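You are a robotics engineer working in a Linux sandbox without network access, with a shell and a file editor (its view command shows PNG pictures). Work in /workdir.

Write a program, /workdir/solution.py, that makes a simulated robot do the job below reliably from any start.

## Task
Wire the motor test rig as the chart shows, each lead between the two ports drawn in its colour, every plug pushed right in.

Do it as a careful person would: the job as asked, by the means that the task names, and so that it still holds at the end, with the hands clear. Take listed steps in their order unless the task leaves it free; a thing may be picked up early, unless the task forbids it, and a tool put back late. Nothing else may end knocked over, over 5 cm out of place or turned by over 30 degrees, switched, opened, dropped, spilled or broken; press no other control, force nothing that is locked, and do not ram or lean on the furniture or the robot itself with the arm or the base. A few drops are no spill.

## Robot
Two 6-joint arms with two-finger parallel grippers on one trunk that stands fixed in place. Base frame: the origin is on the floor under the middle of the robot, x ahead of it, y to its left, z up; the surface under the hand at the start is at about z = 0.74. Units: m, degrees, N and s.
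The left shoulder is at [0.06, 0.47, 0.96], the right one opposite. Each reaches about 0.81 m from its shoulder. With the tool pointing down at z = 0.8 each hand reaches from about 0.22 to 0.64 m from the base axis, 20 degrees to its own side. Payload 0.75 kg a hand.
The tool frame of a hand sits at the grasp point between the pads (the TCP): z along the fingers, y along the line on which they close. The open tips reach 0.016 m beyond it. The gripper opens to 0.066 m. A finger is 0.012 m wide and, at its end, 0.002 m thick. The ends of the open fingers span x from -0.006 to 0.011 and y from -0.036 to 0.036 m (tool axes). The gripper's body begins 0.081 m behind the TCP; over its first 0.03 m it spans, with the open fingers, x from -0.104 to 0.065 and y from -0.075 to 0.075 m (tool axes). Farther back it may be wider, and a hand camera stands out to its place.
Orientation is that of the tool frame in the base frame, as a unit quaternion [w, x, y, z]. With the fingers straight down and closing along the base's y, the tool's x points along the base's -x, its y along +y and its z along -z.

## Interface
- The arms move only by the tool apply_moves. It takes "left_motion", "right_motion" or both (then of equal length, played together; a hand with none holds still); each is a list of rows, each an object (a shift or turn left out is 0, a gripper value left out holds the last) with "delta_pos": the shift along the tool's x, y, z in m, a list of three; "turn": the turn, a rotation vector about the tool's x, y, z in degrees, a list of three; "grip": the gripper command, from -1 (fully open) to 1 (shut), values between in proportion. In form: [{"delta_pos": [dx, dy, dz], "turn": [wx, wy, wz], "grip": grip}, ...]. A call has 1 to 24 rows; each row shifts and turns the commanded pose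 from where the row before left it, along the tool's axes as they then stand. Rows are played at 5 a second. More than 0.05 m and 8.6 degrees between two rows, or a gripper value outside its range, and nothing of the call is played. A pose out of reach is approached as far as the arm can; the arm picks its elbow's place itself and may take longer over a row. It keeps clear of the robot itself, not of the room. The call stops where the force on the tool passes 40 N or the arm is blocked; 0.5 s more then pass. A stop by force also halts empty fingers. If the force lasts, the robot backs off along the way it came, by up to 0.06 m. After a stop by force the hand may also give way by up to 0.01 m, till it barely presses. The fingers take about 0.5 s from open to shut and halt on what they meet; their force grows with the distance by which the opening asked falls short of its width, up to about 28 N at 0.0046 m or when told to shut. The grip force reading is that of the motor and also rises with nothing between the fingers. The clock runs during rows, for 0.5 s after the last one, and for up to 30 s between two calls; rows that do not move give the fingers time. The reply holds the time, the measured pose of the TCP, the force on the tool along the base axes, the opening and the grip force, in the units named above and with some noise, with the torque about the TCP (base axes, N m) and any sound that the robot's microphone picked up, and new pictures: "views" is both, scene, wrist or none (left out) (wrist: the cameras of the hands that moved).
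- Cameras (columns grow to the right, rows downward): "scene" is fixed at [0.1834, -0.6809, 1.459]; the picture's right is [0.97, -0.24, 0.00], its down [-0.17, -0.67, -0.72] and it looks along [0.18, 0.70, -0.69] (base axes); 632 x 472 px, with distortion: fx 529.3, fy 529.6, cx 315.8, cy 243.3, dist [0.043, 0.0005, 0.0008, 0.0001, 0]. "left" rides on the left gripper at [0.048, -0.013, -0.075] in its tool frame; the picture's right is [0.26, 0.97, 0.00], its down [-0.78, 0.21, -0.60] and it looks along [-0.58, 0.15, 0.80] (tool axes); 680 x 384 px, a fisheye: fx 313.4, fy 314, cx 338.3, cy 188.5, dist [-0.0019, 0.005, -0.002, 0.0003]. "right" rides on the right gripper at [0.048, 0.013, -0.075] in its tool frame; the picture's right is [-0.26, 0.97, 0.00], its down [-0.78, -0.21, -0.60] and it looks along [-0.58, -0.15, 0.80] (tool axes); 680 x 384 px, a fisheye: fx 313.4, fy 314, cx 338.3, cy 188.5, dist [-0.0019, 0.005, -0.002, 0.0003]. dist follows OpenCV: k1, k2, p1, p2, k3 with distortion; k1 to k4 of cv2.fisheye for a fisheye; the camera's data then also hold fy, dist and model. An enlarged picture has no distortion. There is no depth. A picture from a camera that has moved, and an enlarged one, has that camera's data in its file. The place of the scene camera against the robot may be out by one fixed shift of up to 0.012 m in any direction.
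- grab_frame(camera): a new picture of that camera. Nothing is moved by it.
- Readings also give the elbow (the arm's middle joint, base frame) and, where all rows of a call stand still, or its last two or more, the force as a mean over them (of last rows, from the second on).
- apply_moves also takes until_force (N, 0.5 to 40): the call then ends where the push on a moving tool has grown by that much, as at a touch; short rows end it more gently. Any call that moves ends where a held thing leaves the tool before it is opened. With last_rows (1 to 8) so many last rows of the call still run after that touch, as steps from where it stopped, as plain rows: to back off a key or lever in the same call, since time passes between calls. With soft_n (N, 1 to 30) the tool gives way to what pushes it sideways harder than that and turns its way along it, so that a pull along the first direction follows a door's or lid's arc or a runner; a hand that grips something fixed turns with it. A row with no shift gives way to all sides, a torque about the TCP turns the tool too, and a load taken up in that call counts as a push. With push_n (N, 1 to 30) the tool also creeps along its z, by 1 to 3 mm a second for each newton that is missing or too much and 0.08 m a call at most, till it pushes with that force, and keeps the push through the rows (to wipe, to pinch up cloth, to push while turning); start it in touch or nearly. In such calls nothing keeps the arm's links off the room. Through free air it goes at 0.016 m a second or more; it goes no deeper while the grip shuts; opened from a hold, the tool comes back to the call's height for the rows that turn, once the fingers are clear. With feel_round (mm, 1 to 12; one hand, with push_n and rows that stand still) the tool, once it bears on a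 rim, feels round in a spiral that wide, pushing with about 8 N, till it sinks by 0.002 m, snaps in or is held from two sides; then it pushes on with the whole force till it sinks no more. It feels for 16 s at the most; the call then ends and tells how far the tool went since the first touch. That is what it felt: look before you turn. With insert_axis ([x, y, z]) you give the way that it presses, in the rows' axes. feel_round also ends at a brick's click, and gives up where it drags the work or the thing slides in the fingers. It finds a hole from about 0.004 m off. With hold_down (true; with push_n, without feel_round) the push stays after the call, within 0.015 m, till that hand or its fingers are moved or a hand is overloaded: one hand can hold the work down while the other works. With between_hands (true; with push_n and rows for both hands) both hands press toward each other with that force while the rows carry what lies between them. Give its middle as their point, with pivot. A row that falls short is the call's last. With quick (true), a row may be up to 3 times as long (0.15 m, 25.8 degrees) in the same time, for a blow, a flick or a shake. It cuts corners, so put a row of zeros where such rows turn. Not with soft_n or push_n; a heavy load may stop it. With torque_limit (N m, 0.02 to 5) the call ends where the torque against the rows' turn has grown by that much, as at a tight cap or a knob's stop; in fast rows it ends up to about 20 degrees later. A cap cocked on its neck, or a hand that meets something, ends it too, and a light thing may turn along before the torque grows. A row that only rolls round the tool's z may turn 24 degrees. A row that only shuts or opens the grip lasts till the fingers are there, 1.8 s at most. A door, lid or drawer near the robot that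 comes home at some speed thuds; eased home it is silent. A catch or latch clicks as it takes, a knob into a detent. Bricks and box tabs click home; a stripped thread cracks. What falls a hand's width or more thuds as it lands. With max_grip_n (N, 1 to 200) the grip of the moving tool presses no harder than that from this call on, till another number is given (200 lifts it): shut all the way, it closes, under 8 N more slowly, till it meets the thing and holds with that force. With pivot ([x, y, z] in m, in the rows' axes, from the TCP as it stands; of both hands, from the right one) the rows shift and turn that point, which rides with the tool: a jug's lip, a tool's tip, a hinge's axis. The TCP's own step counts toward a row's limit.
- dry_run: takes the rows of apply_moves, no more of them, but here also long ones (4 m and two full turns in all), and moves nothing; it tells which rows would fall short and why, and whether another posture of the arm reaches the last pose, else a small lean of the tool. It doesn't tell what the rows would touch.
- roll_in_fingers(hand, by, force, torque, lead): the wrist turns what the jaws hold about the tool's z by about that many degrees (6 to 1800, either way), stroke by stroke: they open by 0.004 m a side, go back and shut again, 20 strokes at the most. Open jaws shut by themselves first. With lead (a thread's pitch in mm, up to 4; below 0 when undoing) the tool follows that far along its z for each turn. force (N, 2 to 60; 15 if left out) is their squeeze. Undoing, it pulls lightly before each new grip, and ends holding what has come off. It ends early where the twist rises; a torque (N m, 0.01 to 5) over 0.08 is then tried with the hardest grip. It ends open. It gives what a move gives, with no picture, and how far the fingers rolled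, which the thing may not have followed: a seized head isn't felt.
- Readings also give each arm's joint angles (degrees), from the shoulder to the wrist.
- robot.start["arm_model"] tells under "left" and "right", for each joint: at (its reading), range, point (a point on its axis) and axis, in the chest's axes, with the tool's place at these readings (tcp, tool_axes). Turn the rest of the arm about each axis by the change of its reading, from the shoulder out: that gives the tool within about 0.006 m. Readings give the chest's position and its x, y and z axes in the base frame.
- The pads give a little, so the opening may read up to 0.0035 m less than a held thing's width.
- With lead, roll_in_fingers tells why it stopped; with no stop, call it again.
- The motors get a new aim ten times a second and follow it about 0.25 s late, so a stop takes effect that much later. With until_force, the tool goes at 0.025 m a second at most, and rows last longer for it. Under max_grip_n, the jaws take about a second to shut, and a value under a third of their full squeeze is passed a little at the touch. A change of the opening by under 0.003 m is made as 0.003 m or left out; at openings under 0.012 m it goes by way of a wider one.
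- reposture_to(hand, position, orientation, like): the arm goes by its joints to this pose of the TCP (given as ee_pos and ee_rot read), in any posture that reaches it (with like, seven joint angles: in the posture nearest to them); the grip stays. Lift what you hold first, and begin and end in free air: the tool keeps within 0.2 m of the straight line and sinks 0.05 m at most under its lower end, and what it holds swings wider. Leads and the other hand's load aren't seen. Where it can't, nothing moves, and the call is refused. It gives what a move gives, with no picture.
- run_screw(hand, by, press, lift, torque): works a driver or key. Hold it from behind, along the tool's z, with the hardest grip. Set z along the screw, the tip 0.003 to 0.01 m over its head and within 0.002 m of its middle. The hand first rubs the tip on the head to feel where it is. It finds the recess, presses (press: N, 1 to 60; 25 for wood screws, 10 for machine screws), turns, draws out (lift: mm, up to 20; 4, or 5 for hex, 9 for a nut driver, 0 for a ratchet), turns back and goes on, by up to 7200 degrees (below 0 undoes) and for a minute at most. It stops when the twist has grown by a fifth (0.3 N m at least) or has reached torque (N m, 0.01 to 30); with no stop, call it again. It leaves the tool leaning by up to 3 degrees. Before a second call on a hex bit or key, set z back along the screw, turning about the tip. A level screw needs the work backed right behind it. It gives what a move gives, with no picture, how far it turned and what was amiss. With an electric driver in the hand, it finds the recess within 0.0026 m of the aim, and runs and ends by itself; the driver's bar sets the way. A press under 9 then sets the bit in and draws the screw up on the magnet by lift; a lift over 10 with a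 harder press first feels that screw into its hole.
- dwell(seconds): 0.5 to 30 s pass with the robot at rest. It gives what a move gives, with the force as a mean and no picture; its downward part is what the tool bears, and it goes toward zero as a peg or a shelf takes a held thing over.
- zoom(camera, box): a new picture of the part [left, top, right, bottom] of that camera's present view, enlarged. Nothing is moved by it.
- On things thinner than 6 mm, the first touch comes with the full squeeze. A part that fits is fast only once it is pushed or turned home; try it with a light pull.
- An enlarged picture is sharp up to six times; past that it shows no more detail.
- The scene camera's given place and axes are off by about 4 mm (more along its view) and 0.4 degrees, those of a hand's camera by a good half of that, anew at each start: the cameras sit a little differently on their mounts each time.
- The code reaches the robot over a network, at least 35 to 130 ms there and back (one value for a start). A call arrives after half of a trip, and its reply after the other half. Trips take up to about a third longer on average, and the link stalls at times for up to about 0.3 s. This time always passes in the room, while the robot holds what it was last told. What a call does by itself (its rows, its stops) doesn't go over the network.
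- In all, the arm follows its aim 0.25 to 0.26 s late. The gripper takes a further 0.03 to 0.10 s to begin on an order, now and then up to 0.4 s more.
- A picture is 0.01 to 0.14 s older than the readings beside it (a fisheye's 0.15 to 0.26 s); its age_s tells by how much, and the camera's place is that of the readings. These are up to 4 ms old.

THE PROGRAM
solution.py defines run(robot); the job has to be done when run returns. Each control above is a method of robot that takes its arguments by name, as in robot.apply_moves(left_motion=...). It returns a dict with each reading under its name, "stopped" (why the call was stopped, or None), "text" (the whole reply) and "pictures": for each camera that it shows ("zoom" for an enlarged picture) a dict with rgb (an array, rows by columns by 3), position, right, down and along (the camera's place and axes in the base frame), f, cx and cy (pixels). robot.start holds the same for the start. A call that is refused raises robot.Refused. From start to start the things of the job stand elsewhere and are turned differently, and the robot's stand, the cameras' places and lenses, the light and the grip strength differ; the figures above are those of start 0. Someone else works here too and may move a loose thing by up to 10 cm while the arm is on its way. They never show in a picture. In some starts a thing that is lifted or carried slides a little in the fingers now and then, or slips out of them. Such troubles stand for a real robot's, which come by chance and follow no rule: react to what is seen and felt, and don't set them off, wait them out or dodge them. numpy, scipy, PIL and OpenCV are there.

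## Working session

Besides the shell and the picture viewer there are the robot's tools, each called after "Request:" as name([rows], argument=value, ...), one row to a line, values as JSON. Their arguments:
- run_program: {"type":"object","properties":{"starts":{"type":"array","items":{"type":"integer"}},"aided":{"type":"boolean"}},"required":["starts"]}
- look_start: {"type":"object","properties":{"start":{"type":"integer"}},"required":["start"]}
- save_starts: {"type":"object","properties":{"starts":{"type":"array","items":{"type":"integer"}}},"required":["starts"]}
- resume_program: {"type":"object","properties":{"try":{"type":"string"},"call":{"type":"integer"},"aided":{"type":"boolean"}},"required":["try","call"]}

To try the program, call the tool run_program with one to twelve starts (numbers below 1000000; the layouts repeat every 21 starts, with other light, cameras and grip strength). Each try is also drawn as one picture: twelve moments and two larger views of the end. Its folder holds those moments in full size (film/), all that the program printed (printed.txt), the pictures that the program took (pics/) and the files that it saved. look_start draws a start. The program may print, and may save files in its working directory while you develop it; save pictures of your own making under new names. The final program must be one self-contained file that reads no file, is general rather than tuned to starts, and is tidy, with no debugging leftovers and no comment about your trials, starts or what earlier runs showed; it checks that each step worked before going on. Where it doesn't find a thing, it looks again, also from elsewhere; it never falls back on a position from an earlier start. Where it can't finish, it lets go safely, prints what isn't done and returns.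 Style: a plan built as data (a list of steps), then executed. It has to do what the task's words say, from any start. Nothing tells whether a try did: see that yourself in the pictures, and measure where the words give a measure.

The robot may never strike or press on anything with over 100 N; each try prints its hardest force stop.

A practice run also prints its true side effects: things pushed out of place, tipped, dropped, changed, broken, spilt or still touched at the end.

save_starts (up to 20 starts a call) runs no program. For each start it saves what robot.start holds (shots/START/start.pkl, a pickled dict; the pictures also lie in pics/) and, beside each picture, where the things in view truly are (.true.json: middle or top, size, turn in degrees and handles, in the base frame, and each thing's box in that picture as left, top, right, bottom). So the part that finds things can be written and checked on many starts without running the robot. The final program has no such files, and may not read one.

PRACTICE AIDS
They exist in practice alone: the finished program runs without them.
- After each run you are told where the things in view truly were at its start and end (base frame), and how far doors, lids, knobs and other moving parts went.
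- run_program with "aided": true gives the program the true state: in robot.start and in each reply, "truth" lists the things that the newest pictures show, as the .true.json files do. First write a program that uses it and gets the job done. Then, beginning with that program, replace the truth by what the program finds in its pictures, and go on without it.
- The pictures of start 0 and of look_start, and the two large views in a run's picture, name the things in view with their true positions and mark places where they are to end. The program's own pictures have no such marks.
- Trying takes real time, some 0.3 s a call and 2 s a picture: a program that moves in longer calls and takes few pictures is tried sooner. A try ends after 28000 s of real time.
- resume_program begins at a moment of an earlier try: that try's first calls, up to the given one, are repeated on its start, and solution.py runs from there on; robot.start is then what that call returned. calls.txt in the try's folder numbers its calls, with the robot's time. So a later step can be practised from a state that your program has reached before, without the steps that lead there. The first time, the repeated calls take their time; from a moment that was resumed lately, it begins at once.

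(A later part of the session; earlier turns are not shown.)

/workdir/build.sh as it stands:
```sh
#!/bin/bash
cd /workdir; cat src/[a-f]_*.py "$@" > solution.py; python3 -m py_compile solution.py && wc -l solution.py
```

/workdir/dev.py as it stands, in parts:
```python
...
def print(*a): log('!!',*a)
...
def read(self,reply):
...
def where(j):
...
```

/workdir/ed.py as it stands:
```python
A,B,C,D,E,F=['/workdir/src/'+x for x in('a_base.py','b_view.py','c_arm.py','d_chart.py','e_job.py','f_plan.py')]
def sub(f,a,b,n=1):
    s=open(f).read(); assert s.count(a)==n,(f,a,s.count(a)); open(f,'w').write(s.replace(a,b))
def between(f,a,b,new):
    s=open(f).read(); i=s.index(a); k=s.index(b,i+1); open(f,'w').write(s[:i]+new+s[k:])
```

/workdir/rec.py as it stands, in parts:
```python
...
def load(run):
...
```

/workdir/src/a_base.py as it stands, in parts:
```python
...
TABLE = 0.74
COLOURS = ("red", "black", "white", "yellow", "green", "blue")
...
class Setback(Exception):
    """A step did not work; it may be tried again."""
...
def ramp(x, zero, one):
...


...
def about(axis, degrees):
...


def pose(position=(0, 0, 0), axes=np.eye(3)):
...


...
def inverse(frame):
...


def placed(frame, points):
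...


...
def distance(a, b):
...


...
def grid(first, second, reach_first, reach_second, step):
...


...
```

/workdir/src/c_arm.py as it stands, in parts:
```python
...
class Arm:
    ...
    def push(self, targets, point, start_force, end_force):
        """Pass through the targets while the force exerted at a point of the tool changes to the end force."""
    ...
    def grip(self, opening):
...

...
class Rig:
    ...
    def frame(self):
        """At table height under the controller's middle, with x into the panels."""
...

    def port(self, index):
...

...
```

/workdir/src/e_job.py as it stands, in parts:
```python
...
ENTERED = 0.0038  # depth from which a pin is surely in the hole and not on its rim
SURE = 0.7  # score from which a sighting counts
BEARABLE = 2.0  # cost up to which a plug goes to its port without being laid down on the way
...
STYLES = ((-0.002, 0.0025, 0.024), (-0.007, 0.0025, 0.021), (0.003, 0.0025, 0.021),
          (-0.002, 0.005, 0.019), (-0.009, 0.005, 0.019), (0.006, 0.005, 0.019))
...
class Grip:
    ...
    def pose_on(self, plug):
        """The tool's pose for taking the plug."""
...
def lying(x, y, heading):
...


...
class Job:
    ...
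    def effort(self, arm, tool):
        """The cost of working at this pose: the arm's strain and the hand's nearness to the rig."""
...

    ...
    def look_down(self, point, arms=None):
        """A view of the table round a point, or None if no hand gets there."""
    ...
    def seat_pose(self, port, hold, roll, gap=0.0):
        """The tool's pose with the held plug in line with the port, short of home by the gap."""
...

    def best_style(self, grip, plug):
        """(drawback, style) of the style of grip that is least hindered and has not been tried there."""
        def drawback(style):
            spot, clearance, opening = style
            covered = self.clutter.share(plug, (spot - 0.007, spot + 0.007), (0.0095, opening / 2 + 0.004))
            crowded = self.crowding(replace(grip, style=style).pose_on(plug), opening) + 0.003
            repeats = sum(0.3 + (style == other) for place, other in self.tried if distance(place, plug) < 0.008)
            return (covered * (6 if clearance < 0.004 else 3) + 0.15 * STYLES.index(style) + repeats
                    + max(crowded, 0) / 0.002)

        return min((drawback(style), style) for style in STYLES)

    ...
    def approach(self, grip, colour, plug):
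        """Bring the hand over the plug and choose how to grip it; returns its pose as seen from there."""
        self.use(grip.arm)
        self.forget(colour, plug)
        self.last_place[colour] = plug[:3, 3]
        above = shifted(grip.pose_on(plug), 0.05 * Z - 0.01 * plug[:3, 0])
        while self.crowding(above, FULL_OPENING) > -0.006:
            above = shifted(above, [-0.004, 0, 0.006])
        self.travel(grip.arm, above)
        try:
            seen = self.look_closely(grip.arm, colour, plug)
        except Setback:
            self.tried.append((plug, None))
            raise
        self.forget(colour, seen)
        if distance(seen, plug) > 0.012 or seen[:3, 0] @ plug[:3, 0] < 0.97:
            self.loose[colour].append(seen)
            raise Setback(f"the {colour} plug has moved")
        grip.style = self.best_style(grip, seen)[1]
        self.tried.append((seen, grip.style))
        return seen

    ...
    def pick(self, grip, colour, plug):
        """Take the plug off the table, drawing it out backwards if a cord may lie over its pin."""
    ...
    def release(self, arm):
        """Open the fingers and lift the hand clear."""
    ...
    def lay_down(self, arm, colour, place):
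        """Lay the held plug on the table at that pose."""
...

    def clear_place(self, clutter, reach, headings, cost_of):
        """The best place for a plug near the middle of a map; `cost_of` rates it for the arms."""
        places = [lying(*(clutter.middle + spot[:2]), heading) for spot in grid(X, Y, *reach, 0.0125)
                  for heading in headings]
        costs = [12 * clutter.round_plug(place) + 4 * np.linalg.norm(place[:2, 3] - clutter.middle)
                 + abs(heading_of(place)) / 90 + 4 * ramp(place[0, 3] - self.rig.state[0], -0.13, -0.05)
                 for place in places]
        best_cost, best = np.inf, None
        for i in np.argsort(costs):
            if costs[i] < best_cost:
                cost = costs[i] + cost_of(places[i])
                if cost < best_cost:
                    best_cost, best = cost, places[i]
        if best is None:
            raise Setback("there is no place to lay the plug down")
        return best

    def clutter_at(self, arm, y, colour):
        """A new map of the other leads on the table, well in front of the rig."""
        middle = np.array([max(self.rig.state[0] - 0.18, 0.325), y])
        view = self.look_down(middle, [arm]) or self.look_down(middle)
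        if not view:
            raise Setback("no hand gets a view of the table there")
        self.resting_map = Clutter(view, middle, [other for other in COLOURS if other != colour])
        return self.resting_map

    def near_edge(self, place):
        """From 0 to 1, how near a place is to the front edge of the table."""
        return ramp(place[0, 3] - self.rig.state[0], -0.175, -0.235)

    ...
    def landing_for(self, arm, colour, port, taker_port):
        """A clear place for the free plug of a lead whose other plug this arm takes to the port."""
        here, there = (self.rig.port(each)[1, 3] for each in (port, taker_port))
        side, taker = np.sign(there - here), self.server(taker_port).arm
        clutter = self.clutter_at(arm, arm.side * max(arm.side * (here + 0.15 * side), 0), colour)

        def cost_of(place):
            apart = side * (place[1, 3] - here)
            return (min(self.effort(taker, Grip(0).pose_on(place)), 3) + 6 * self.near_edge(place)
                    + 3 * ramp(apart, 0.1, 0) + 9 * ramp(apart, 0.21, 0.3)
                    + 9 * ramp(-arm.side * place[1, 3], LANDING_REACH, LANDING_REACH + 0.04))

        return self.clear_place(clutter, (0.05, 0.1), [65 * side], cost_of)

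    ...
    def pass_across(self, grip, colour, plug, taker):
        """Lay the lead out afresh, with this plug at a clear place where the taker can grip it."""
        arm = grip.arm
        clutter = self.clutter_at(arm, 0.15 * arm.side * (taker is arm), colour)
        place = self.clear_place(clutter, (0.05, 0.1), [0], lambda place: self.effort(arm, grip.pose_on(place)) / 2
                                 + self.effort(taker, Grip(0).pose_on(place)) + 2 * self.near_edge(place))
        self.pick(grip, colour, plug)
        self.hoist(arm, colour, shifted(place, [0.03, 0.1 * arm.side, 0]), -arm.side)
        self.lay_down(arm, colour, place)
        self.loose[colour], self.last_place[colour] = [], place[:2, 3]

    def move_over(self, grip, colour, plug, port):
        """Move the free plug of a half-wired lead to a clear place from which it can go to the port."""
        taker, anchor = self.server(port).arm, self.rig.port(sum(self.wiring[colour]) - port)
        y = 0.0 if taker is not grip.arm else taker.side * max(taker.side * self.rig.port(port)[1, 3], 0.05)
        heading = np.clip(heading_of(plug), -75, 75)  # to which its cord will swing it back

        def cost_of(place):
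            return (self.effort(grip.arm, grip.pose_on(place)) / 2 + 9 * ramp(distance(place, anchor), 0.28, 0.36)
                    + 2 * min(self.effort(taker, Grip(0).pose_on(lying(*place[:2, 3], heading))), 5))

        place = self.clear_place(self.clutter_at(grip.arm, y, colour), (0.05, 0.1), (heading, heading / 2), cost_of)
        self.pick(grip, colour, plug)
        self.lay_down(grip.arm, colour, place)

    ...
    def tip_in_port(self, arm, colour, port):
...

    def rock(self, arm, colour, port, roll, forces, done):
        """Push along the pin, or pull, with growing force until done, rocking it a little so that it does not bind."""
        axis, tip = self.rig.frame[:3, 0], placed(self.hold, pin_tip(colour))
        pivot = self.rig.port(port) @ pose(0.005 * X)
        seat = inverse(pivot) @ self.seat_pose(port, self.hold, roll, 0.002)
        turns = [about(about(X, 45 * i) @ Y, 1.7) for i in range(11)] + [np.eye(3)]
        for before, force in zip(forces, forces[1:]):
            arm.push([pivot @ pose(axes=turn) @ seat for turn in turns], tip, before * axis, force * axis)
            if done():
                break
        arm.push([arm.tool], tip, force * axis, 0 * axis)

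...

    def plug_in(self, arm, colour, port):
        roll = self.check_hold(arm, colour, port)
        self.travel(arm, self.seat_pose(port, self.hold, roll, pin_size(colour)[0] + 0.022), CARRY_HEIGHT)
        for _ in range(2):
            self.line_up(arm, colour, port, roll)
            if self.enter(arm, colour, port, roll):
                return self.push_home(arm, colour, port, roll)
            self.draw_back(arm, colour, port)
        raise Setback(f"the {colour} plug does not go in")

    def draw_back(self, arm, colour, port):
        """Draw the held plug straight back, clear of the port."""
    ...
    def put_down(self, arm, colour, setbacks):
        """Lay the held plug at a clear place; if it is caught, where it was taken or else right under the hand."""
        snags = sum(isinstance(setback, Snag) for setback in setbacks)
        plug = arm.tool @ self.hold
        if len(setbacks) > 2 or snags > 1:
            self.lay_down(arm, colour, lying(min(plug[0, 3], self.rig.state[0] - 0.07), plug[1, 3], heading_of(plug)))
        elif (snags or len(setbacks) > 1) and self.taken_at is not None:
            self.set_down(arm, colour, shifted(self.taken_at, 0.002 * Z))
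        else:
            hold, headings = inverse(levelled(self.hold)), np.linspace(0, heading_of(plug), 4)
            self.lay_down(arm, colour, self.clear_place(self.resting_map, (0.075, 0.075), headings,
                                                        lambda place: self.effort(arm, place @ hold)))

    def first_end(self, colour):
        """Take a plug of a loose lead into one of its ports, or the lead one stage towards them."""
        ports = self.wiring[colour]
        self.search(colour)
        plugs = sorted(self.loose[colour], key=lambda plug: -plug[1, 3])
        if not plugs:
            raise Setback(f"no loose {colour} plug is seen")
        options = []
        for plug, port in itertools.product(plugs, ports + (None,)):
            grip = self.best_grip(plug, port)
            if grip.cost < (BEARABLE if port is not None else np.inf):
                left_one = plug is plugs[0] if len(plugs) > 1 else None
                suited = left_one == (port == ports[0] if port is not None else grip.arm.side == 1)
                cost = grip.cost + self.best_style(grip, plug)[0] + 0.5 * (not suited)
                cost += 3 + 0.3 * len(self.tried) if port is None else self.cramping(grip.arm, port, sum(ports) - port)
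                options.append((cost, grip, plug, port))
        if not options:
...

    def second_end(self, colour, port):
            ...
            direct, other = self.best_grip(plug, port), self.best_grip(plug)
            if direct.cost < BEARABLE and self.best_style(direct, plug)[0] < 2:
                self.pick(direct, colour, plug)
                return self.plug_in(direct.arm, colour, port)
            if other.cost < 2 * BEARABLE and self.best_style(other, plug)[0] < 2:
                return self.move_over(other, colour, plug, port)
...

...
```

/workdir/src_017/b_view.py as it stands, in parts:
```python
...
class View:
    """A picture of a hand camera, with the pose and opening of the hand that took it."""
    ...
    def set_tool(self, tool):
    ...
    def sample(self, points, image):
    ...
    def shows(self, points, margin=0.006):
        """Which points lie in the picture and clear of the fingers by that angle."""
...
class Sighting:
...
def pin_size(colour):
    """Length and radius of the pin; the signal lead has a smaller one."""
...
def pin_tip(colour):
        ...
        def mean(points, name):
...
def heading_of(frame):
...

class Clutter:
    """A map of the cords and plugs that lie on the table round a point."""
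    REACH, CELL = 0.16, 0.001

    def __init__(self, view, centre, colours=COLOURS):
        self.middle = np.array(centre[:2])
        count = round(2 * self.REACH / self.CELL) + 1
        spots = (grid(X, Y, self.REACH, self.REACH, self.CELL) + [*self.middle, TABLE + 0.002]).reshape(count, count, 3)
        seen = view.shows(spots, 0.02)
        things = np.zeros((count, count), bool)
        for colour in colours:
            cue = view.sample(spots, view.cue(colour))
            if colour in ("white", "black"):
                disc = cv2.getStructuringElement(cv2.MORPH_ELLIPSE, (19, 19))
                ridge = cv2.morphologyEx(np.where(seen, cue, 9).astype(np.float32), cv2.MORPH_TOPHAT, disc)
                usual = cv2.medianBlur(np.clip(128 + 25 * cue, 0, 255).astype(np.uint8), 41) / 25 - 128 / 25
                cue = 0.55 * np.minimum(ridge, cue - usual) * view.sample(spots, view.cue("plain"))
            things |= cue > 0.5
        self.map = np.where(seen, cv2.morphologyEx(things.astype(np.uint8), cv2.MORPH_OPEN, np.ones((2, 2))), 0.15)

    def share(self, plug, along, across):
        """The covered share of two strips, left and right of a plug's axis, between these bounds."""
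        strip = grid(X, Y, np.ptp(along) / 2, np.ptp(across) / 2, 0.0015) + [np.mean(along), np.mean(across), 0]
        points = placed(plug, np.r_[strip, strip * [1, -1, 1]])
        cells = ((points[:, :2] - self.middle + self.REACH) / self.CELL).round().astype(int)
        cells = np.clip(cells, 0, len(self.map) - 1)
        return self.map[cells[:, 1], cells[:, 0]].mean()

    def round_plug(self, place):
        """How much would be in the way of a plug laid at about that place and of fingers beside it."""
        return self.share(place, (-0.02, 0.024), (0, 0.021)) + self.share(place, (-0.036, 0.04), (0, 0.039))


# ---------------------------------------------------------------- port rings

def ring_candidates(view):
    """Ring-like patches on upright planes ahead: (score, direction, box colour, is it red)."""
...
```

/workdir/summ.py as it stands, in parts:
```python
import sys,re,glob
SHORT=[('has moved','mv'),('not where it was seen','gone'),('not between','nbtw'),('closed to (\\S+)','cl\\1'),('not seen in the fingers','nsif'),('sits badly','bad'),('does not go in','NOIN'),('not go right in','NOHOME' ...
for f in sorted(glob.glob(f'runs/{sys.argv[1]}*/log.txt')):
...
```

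View /workdir/v/a.png

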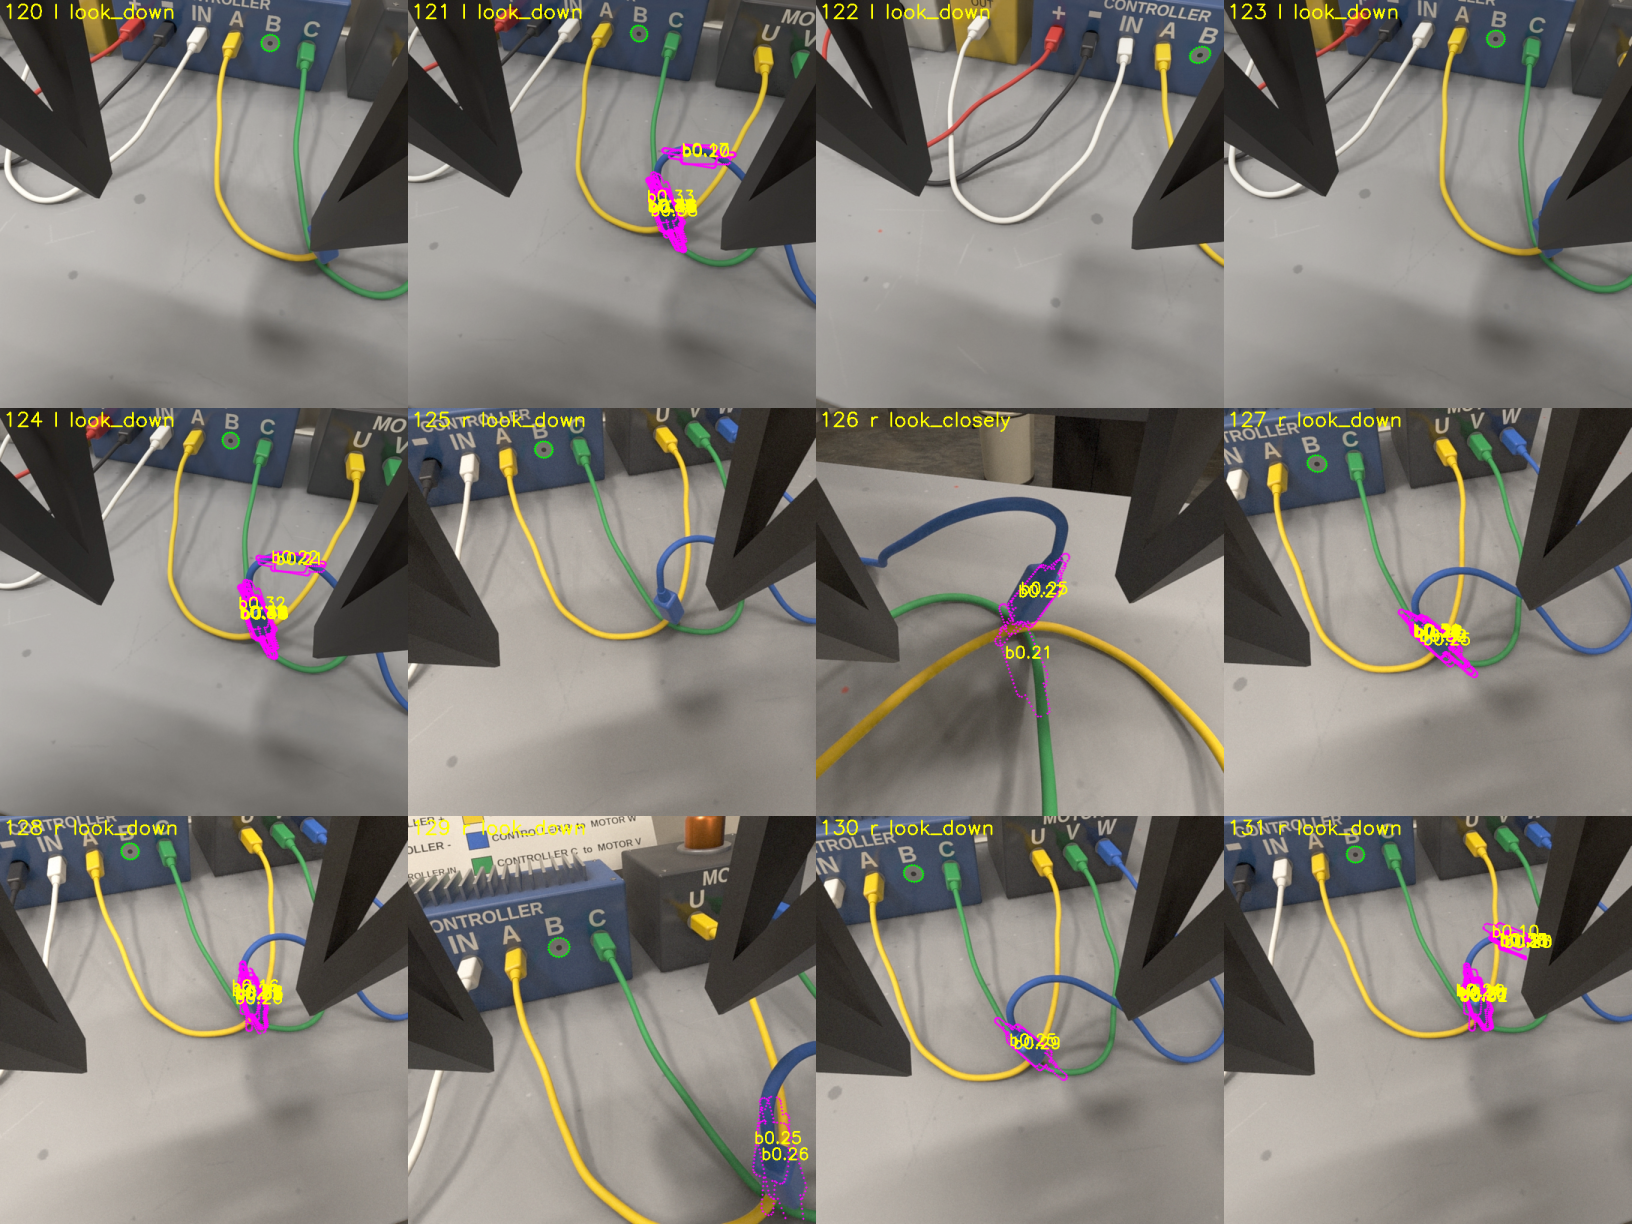

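```bash
cd /workdir && cat > e19.py <<'EOF'
from ed import *
between(B,'class Clutter:','# ---------------------------------------------------------------- port rings','''class Clutter:
    """Maps of the cords and plugs of each colour that lie on the table round a point."""
    REACH, CELL = 0.16, 0.001
    UNSEEN = 0.15  # how covered a place counts that the picture does not show

    def __init__(self, view, centre):
        self.middle = np.array(centre[:2])
        self.count = round(2 * self.REACH / self.CELL) + 1
        spots = grid(X, Y, self.REACH, self.REACH, self.CELL) + [*self.middle, TABLE + 0.002]
        spots = spots.reshape(self.count, self.count, 3)
        seen = view.shows(spots, 0.02)
        self.maps = {}
        for colour in COLOURS:
            cue = view.sample(spots, view.cue(colour))
            if colour in ("white", "black"):
                disc = cv2.getStructuringElement(cv2.MORPH_ELLIPSE, (19, 19))
                ridge = cv2.morphologyEx(np.where(seen, cue, 9).astype(np.float32), cv2.MORPH_TOPHAT, disc)
                usual = cv2.medianBlur(np.clip(128 + 25 * cue, 0, 255).astype(np.uint8), 41) / 25 - 128 / 25
                cue = 0.55 * np.minimum(ridge, cue - usual) * view.sample(spots, view.cue("plain"))
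            things = cv2.morphologyEx((cue > 0.5).astype(np.uint8), cv2.MORPH_OPEN, np.ones((2, 2)))
            self.maps[colour] = np.where(seen, things, self.UNSEEN)

    def share(self, plug, along, across, but=None):
        """The share of two strips, left and right of a plug's axis, that is covered by any colour but one."""
        strip = grid(X, Y, np.ptp(along) / 2, np.ptp(across) / 2, 0.0015) + [np.mean(along), np.mean(across), 0]
        points = placed(plug, np.r_[strip, strip * [1, -1, 1]])
        cells = ((points[:, :2] - self.middle + self.REACH) / self.CELL).round().astype(int)
        columns, rows = np.clip(cells, 0, self.count - 1).T
        return np.max([self.maps[colour][rows, columns] for colour in COLOURS if colour != but], 0).mean()

    def round_plug(self, place, but):
        """How much would be in the way of a plug laid at about that place and of fingers beside it."""
        return self.share(place, (-0.02, 0.024), (0, 0.021), but) + self.share(place, (-0.036, 0.04), (0, 0.039), but)


''')
sub(E,'''    def best_style(self, grip, plug):
        """(drawback, style) of the style of grip that is least hindered and has not been tried there."""
        def drawback(style):
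            spot, clearance, opening = style
            covered = self.clutter.share(plug, (spot - 0.007, spot + 0.007), (0.0095, opening / 2 + 0.004))
''','''    def best_style(self, grip, colour, plug):
        """(drawback, style) of the style of grip that is least hindered and has not been tried there."""
        def drawback(style):
            spot, clearance, opening = style
            covered = self.clutter.share(plug, (spot - 0.007, spot + 0.007), (0.0095, opening / 2 + 0.004))
            overlaid = self.clutter.share(plug, (spot - 0.012, spot + 0.012), (0.0007, 0.006), but=colour)
''')
sub(E,'''            return (covered * (6 if clearance < 0.004 else 3) + 0.15 * STYLES.index(style) + repeats
                    + max(crowded, 0) / 0.002)''','''            return (covered * (6 if clearance < 0.004 else 3) + 2 * ramp(overlaid, 0.18, 0.4)
                    + 0.15 * STYLES.index(style) + repeats + max(crowded, 0) / 0.002)''')
sub(E,'self.best_style(grip, seen)','self.best_style(grip, colour, seen)')
sub(E,'self.best_style(grip, plug)','self.best_style(grip, colour, plug)')
sub(E,'self.best_style(direct, plug)','self.best_style(direct, colour, plug)')
sub(E,'self.best_style(other, plug)','self.best_style(other, colour, plug)')
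between(E,'    def clear_place(','        best_cost, best =','''    def clear_place(self, headings, cost_of, but=None):
        """The best place for a plug on the resting map, heeding all leads but one; `cost_of` rates it for the arms."""
        clutter = self.resting_map
        places = [lying(*(clutter.middle + spot[:2]), heading) for spot in grid(X, Y, 0.05, 0.1, 0.0125)
                  for heading in headings]
        costs = [12 * clutter.round_plug(place, but) + 4 * np.linalg.norm(place[:2, 3] - clutter.middle)
                 + abs(heading_of(place)) / 90 + 4 * ramp(place[0, 3] - self.rig.state[0], -0.13, -0.05)
                 for place in places]
''')
between(E,'    def clutter_at(','    def near_edge','''    def map_table(self, arm, y):
        """Make a new resting map, well in front of the rig."""
        middle = np.array([max(self.rig.state[0] - 0.18, 0.325), y])
        view = self.look_down(middle, [arm]) or self.look_down(middle)
        if not view:
            raise Setback("no hand gets a view of the table there")
        self.resting_map = Clutter(view, middle)

''')
sub(E,'''        clutter = self.clutter_at(arm, arm.side * max(arm.side * (here + 0.15 * side), 0), colour)
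''','''        self.map_table(arm, arm.side * max(arm.side * (here + 0.15 * side), 0))
''')
sub(E,'''self.clear_place(clutter, (0.05, 0.1), [65 * side], cost_of)''','''self.clear_place([65 * side], cost_of, but=colour)''')
between(E,'''        clutter = self.clutter_at(arm, 0.15''','''        self.pick(grip, colour, plug)''','''        self.map_table(arm, 0.15 * arm.side * (taker is arm))

        def cost_of(place):
            return (self.effort(arm, grip.pose_on(place)) / 2 + self.effort(taker, Grip(0).pose_on(place))
                    + 2 * self.near_edge(place))

        place = self.clear_place([0], cost_of, but=colour)
''')
sub(E,'''        place = self.clear_place(self.clutter_at(grip.arm, y, colour), (0.05, 0.1), (heading, heading / 2), cost_of)
''','''        self.map_table(grip.arm, y)
        place = self.clear_place((heading, heading / 2), cost_of, but=colour)
''')
sub(E,'''            self.lay_down(arm, colour, self.clear_place(self.resting_map, (0.075, 0.075), headings,
                                                        lambda place: self.effort(arm, place @ hold)))
''','''            self.lay_down(arm, colour, self.clear_place(headings, lambda place: self.effort(arm, place @ hold)))
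''')
between(E,'    def rock(','    def plug_in','''    def rock(self, arm, colour, port, roll, before, force):
        """Change the push along the pin (below 0, a pull), rocking the plug a little so that it does not bind."""
        axis, tip = self.rig.frame[:3, 0], placed(self.hold, pin_tip(colour))
        pivot = self.rig.port(port) @ pose(0.005 * X)
        seat = inverse(pivot) @ self.seat_pose(port, self.hold, roll, 0.002)
        turns = [about(about(X, 45 * i) @ Y, 1.7) for i in range(11)] + [np.eye(3)]
        arm.push([pivot @ pose(axes=turn) @ seat for turn in turns], tip, before * axis, force * axis)

    def ease_off(self, arm, colour, force):
        arm.push([arm.tool], placed(self.hold, pin_tip(colour)), force * self.rig.frame[:3, 0], 0 * X)

    def push_home(self, arm, colour, port, roll):
        """Push until the plug snaps in, then once more, and let go; it is checked by sight afterwards."""
        arm.heard = ""
        self.silent_pushes[port] += 1
        for before, force in zip(PUSHES, PUSHES[1:]):
            self.rock(arm, colour, port, roll, before, force)
            if "snap" in arm.heard:
                del self.silent_pushes[port]
                before, force = force, max(force, 18)
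                self.rock(arm, colour, port, roll, before, force)
                break
        self.ease_off(arm, colour, force)
        self.release(arm)

    def unplug(self, grip, colour, port):
        for before, force in zip(PULLS, PULLS[1:]):
            self.rock(grip.arm, colour, port, grip.roll, before, force)
            if self.tip_in_port(grip.arm, colour, port)[0] < pin_size(colour)[0] - 0.003:
                break
        self.ease_off(grip.arm, colour, force)
        self.draw_back(grip.arm, colour, port)

''')
sub(E,'''SURE = 0.7 ''','''PUSHES, PULLS = (3, 13, 16, 16, 19, 22, 25), (0, -7, -10, -13, -16)  # forces, in the order tried
SURE = 0.7 ''')
EOF
python3 e19.py && ./build.sh dev.py && awk 'length>120{print FILENAME": "FNR}' src/*.py; grep -n "clutter_at\|Clutter(" src/*.py
cat > tcl.py <<'EOF'
import sys,pickle,glob,numpy as np,cv2
exec(''.join(open(f).read() for f in sorted(glob.glob('src/[a-e]_*.py'))))
def view_of(r):
    pic=dict(rgb=cv2.imdecode(r['rgb'],1),f=r['focal'][0],fy=r['focal'][1],cx=r['middle'][0],cy=r['middle'][1])
    if r['lens'] is not None: pic.update(model='fisheye',dist=r['lens'])
    return View(pic,r['tool'],r['mount'],r['opening'])
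out=[]
for f in sorted(glob.glob('runs/01[78]*/rec.pkl')):
    st,REC,M=pickle.load(open(f,'rb'))
    for i,r in enumerate(REC):
        if r['by']=='look_closely' or (r['by']=='look_down' and i>22):
            fits=[x for x in r['fits'] if x[5]>.6]
            if not fits: continue
            c,t,g,s,p,sc,_=max(fits,key=lambda x:x[5]); v=view_of(r); v.set_tool(t)
            cl=Clutter(v,p[:3,3]); o=cl.share(p,(-.014,.010),(.0007,.006),but=c)
            out.append((round(o,2),f.split('/')[1],i,c,r['by']))
out.sort(reverse=True); print(len(out)); [print(o) for o in out[:22]]
EOF
python3 tcl.py
```

```text
1846 solution.py
src/e_job.py:236:            self.clutter = self.resting_map = Clutter(view, point)
src/e_job.py:269:        self.clutter = Clutter(view, plug[:3, 3])
src/e_job.py:442:        self.resting_map = Clutter(view, middle)
299
(np.float64(0.13), '018_start14', 88, 'yellow', 'look_down')
(np.float64(0.12), '018_start36', 114, 'blue', 'look_closely')
(np.float64(0.12), '018_start32', 77, 'yellow', 'look_down')
(np.float64(0.12), '018_start18', 115, 'yellow', 'look_closely')
(np.float64(0.11), '018_start32', 86, 'yellow', 'look_down')
(np.float64(0.1), '018_start33', 100, 'yellow', 'look_down')
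(np.float64(0.1), '018_start19', 44, 'white', 'look_down')
(np.float64(0.1), '017_start13', 39, 'white', 'look_down')
(np.float64(0.09), '018_start36', 112, 'blue', 'look_down')
(np.float64(0.09), '017_start10', 117, 'white', 'look_down')
(np.float64(0.08), '018_start36', 61, 'green', 'look_closely')
(np.float64(0.08), '018_start17', 37, 'white', 'look_down')
(np.float64(0.08), '017_start13', 69, 'green', 'look_closely')
(np.float64(0.08), '017_start10', 164, 'blue', 'look_down')
(np.float64(0.07), '018_start36', 59, 'green', 'look_down')
(np.float64(0.07), '018_start14', 59, 'green', 'look_down')
(np.float64(0.07), '018_start14', 40, 'white', 'look_closely')
(np.float64(0.07), '017_start13', 53, 'blue', 'look_closely')
(np.float64(0.07), '017_start13', 44, 'white', 'look_down')
(np.float64(0.06), '017_start10', 175, 'blue', 'look_down')
(np.float64(0.06), '017_start10', 157, 'blue', 'look_closely')
(np.float64(0.05), '018_start36', 43, 'white', 'look_closely')
```

```bash
cd /workdir && cat > tcl2.py <<'EOF'
exec(open('tcl.py').read().split('out=[]')[0])
st,REC,M=pickle.load(open('runs/018_start19/rec.pkl','rb'))
ims=[]
for i in (74,76,79):
    r=REC[i]
    for c,t,g,s,p,sc,_ in r['fits']:
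        if sc>.55 and p[1,3]>.25:
            v=view_of(r); v.set_tool(t); cl=Clutter(v,p[:3,3]); print(i,p[:3,3].round(3),round(sc,2),round(cl.share(p,(-.014,.010),(.0007,.006),but=c),2))
    v=view_of(r); cl=Clutter(v,[.469,.277]); ims.append(np.dstack([cl.maps['black'],cl.maps['yellow'],cl.maps['white']])*255)
cv2.imwrite('v/a.png',np.hstack(ims).astype(np.uint8))
EOF
python3 tcl2.py
```

```text
74 [0.469 0.277 0.746] 0.91 0.07
74 [0.469 0.277 0.745] 0.66 0.05
74 [0.468 0.276 0.747] 0.62 0.05
74 [0.471 0.278 0.744] 0.59 0.05
74 [0.467 0.275 0.748] 0.61 0.07
74 [0.467 0.275 0.749] 0.61 0.07
76 [0.47  0.277 0.745] 0.74 0.35
```

View /workdir/v/a.png

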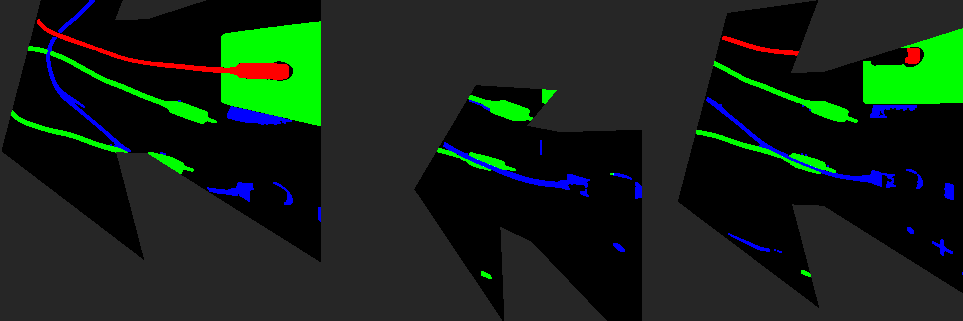

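```bash
cd /workdir && cat > e20.py <<'EOF'
from ed import *
sub(E,'''            overlaid = self.clutter.share(plug, (spot - 0.012, spot + 0.012), (0.0007, 0.006), but=colour)
''','')
sub(E,'''            return (covered * (6 if clearance < 0.004 else 3) + 2 * ramp(overlaid, 0.18, 0.4)
                    + 0.15 * STYLES.index(style) + repeats + max(crowded, 0) / 0.002)''','''            return (covered * (6 if clearance < 0.004 else 3) + 0.15 * STYLES.index(style) + repeats
                    + max(crowded, 0) / 0.002)''')
s=open(E).read()
import re
s=s.replace('def best_style(self, grip, colour, plug)','def best_style(self, grip, plug)')
s=re.sub(r'best_style\((\w+), colour, ',r'best_style(\1, ',s); open(E,'w').write(s)
sub(E,'''        grip.style = self.best_style(grip, seen)[1]
''','''        overlaid = self.clutter.share(seen, (-0.014, 0.01), (0.0007, 0.006), but=colour) > 0.24
        if overlaid and all(distance(place, seen) > 0.008 for place, _ in self.tried):
            self.tried += [(seen, style) for style in STYLES]
            raise Setback(f"a cord lies along the {colour} plug")
        grip.style = self.best_style(grip, seen)[1]
''')
EOF
python3 e20.py && sed -i "s/('left the tool','SLIP'),/('left the tool','SLIP'),('lies along','ALONG'),/" summ.py && ./build.sh dev.py
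```

```text
1849 solution.py
```

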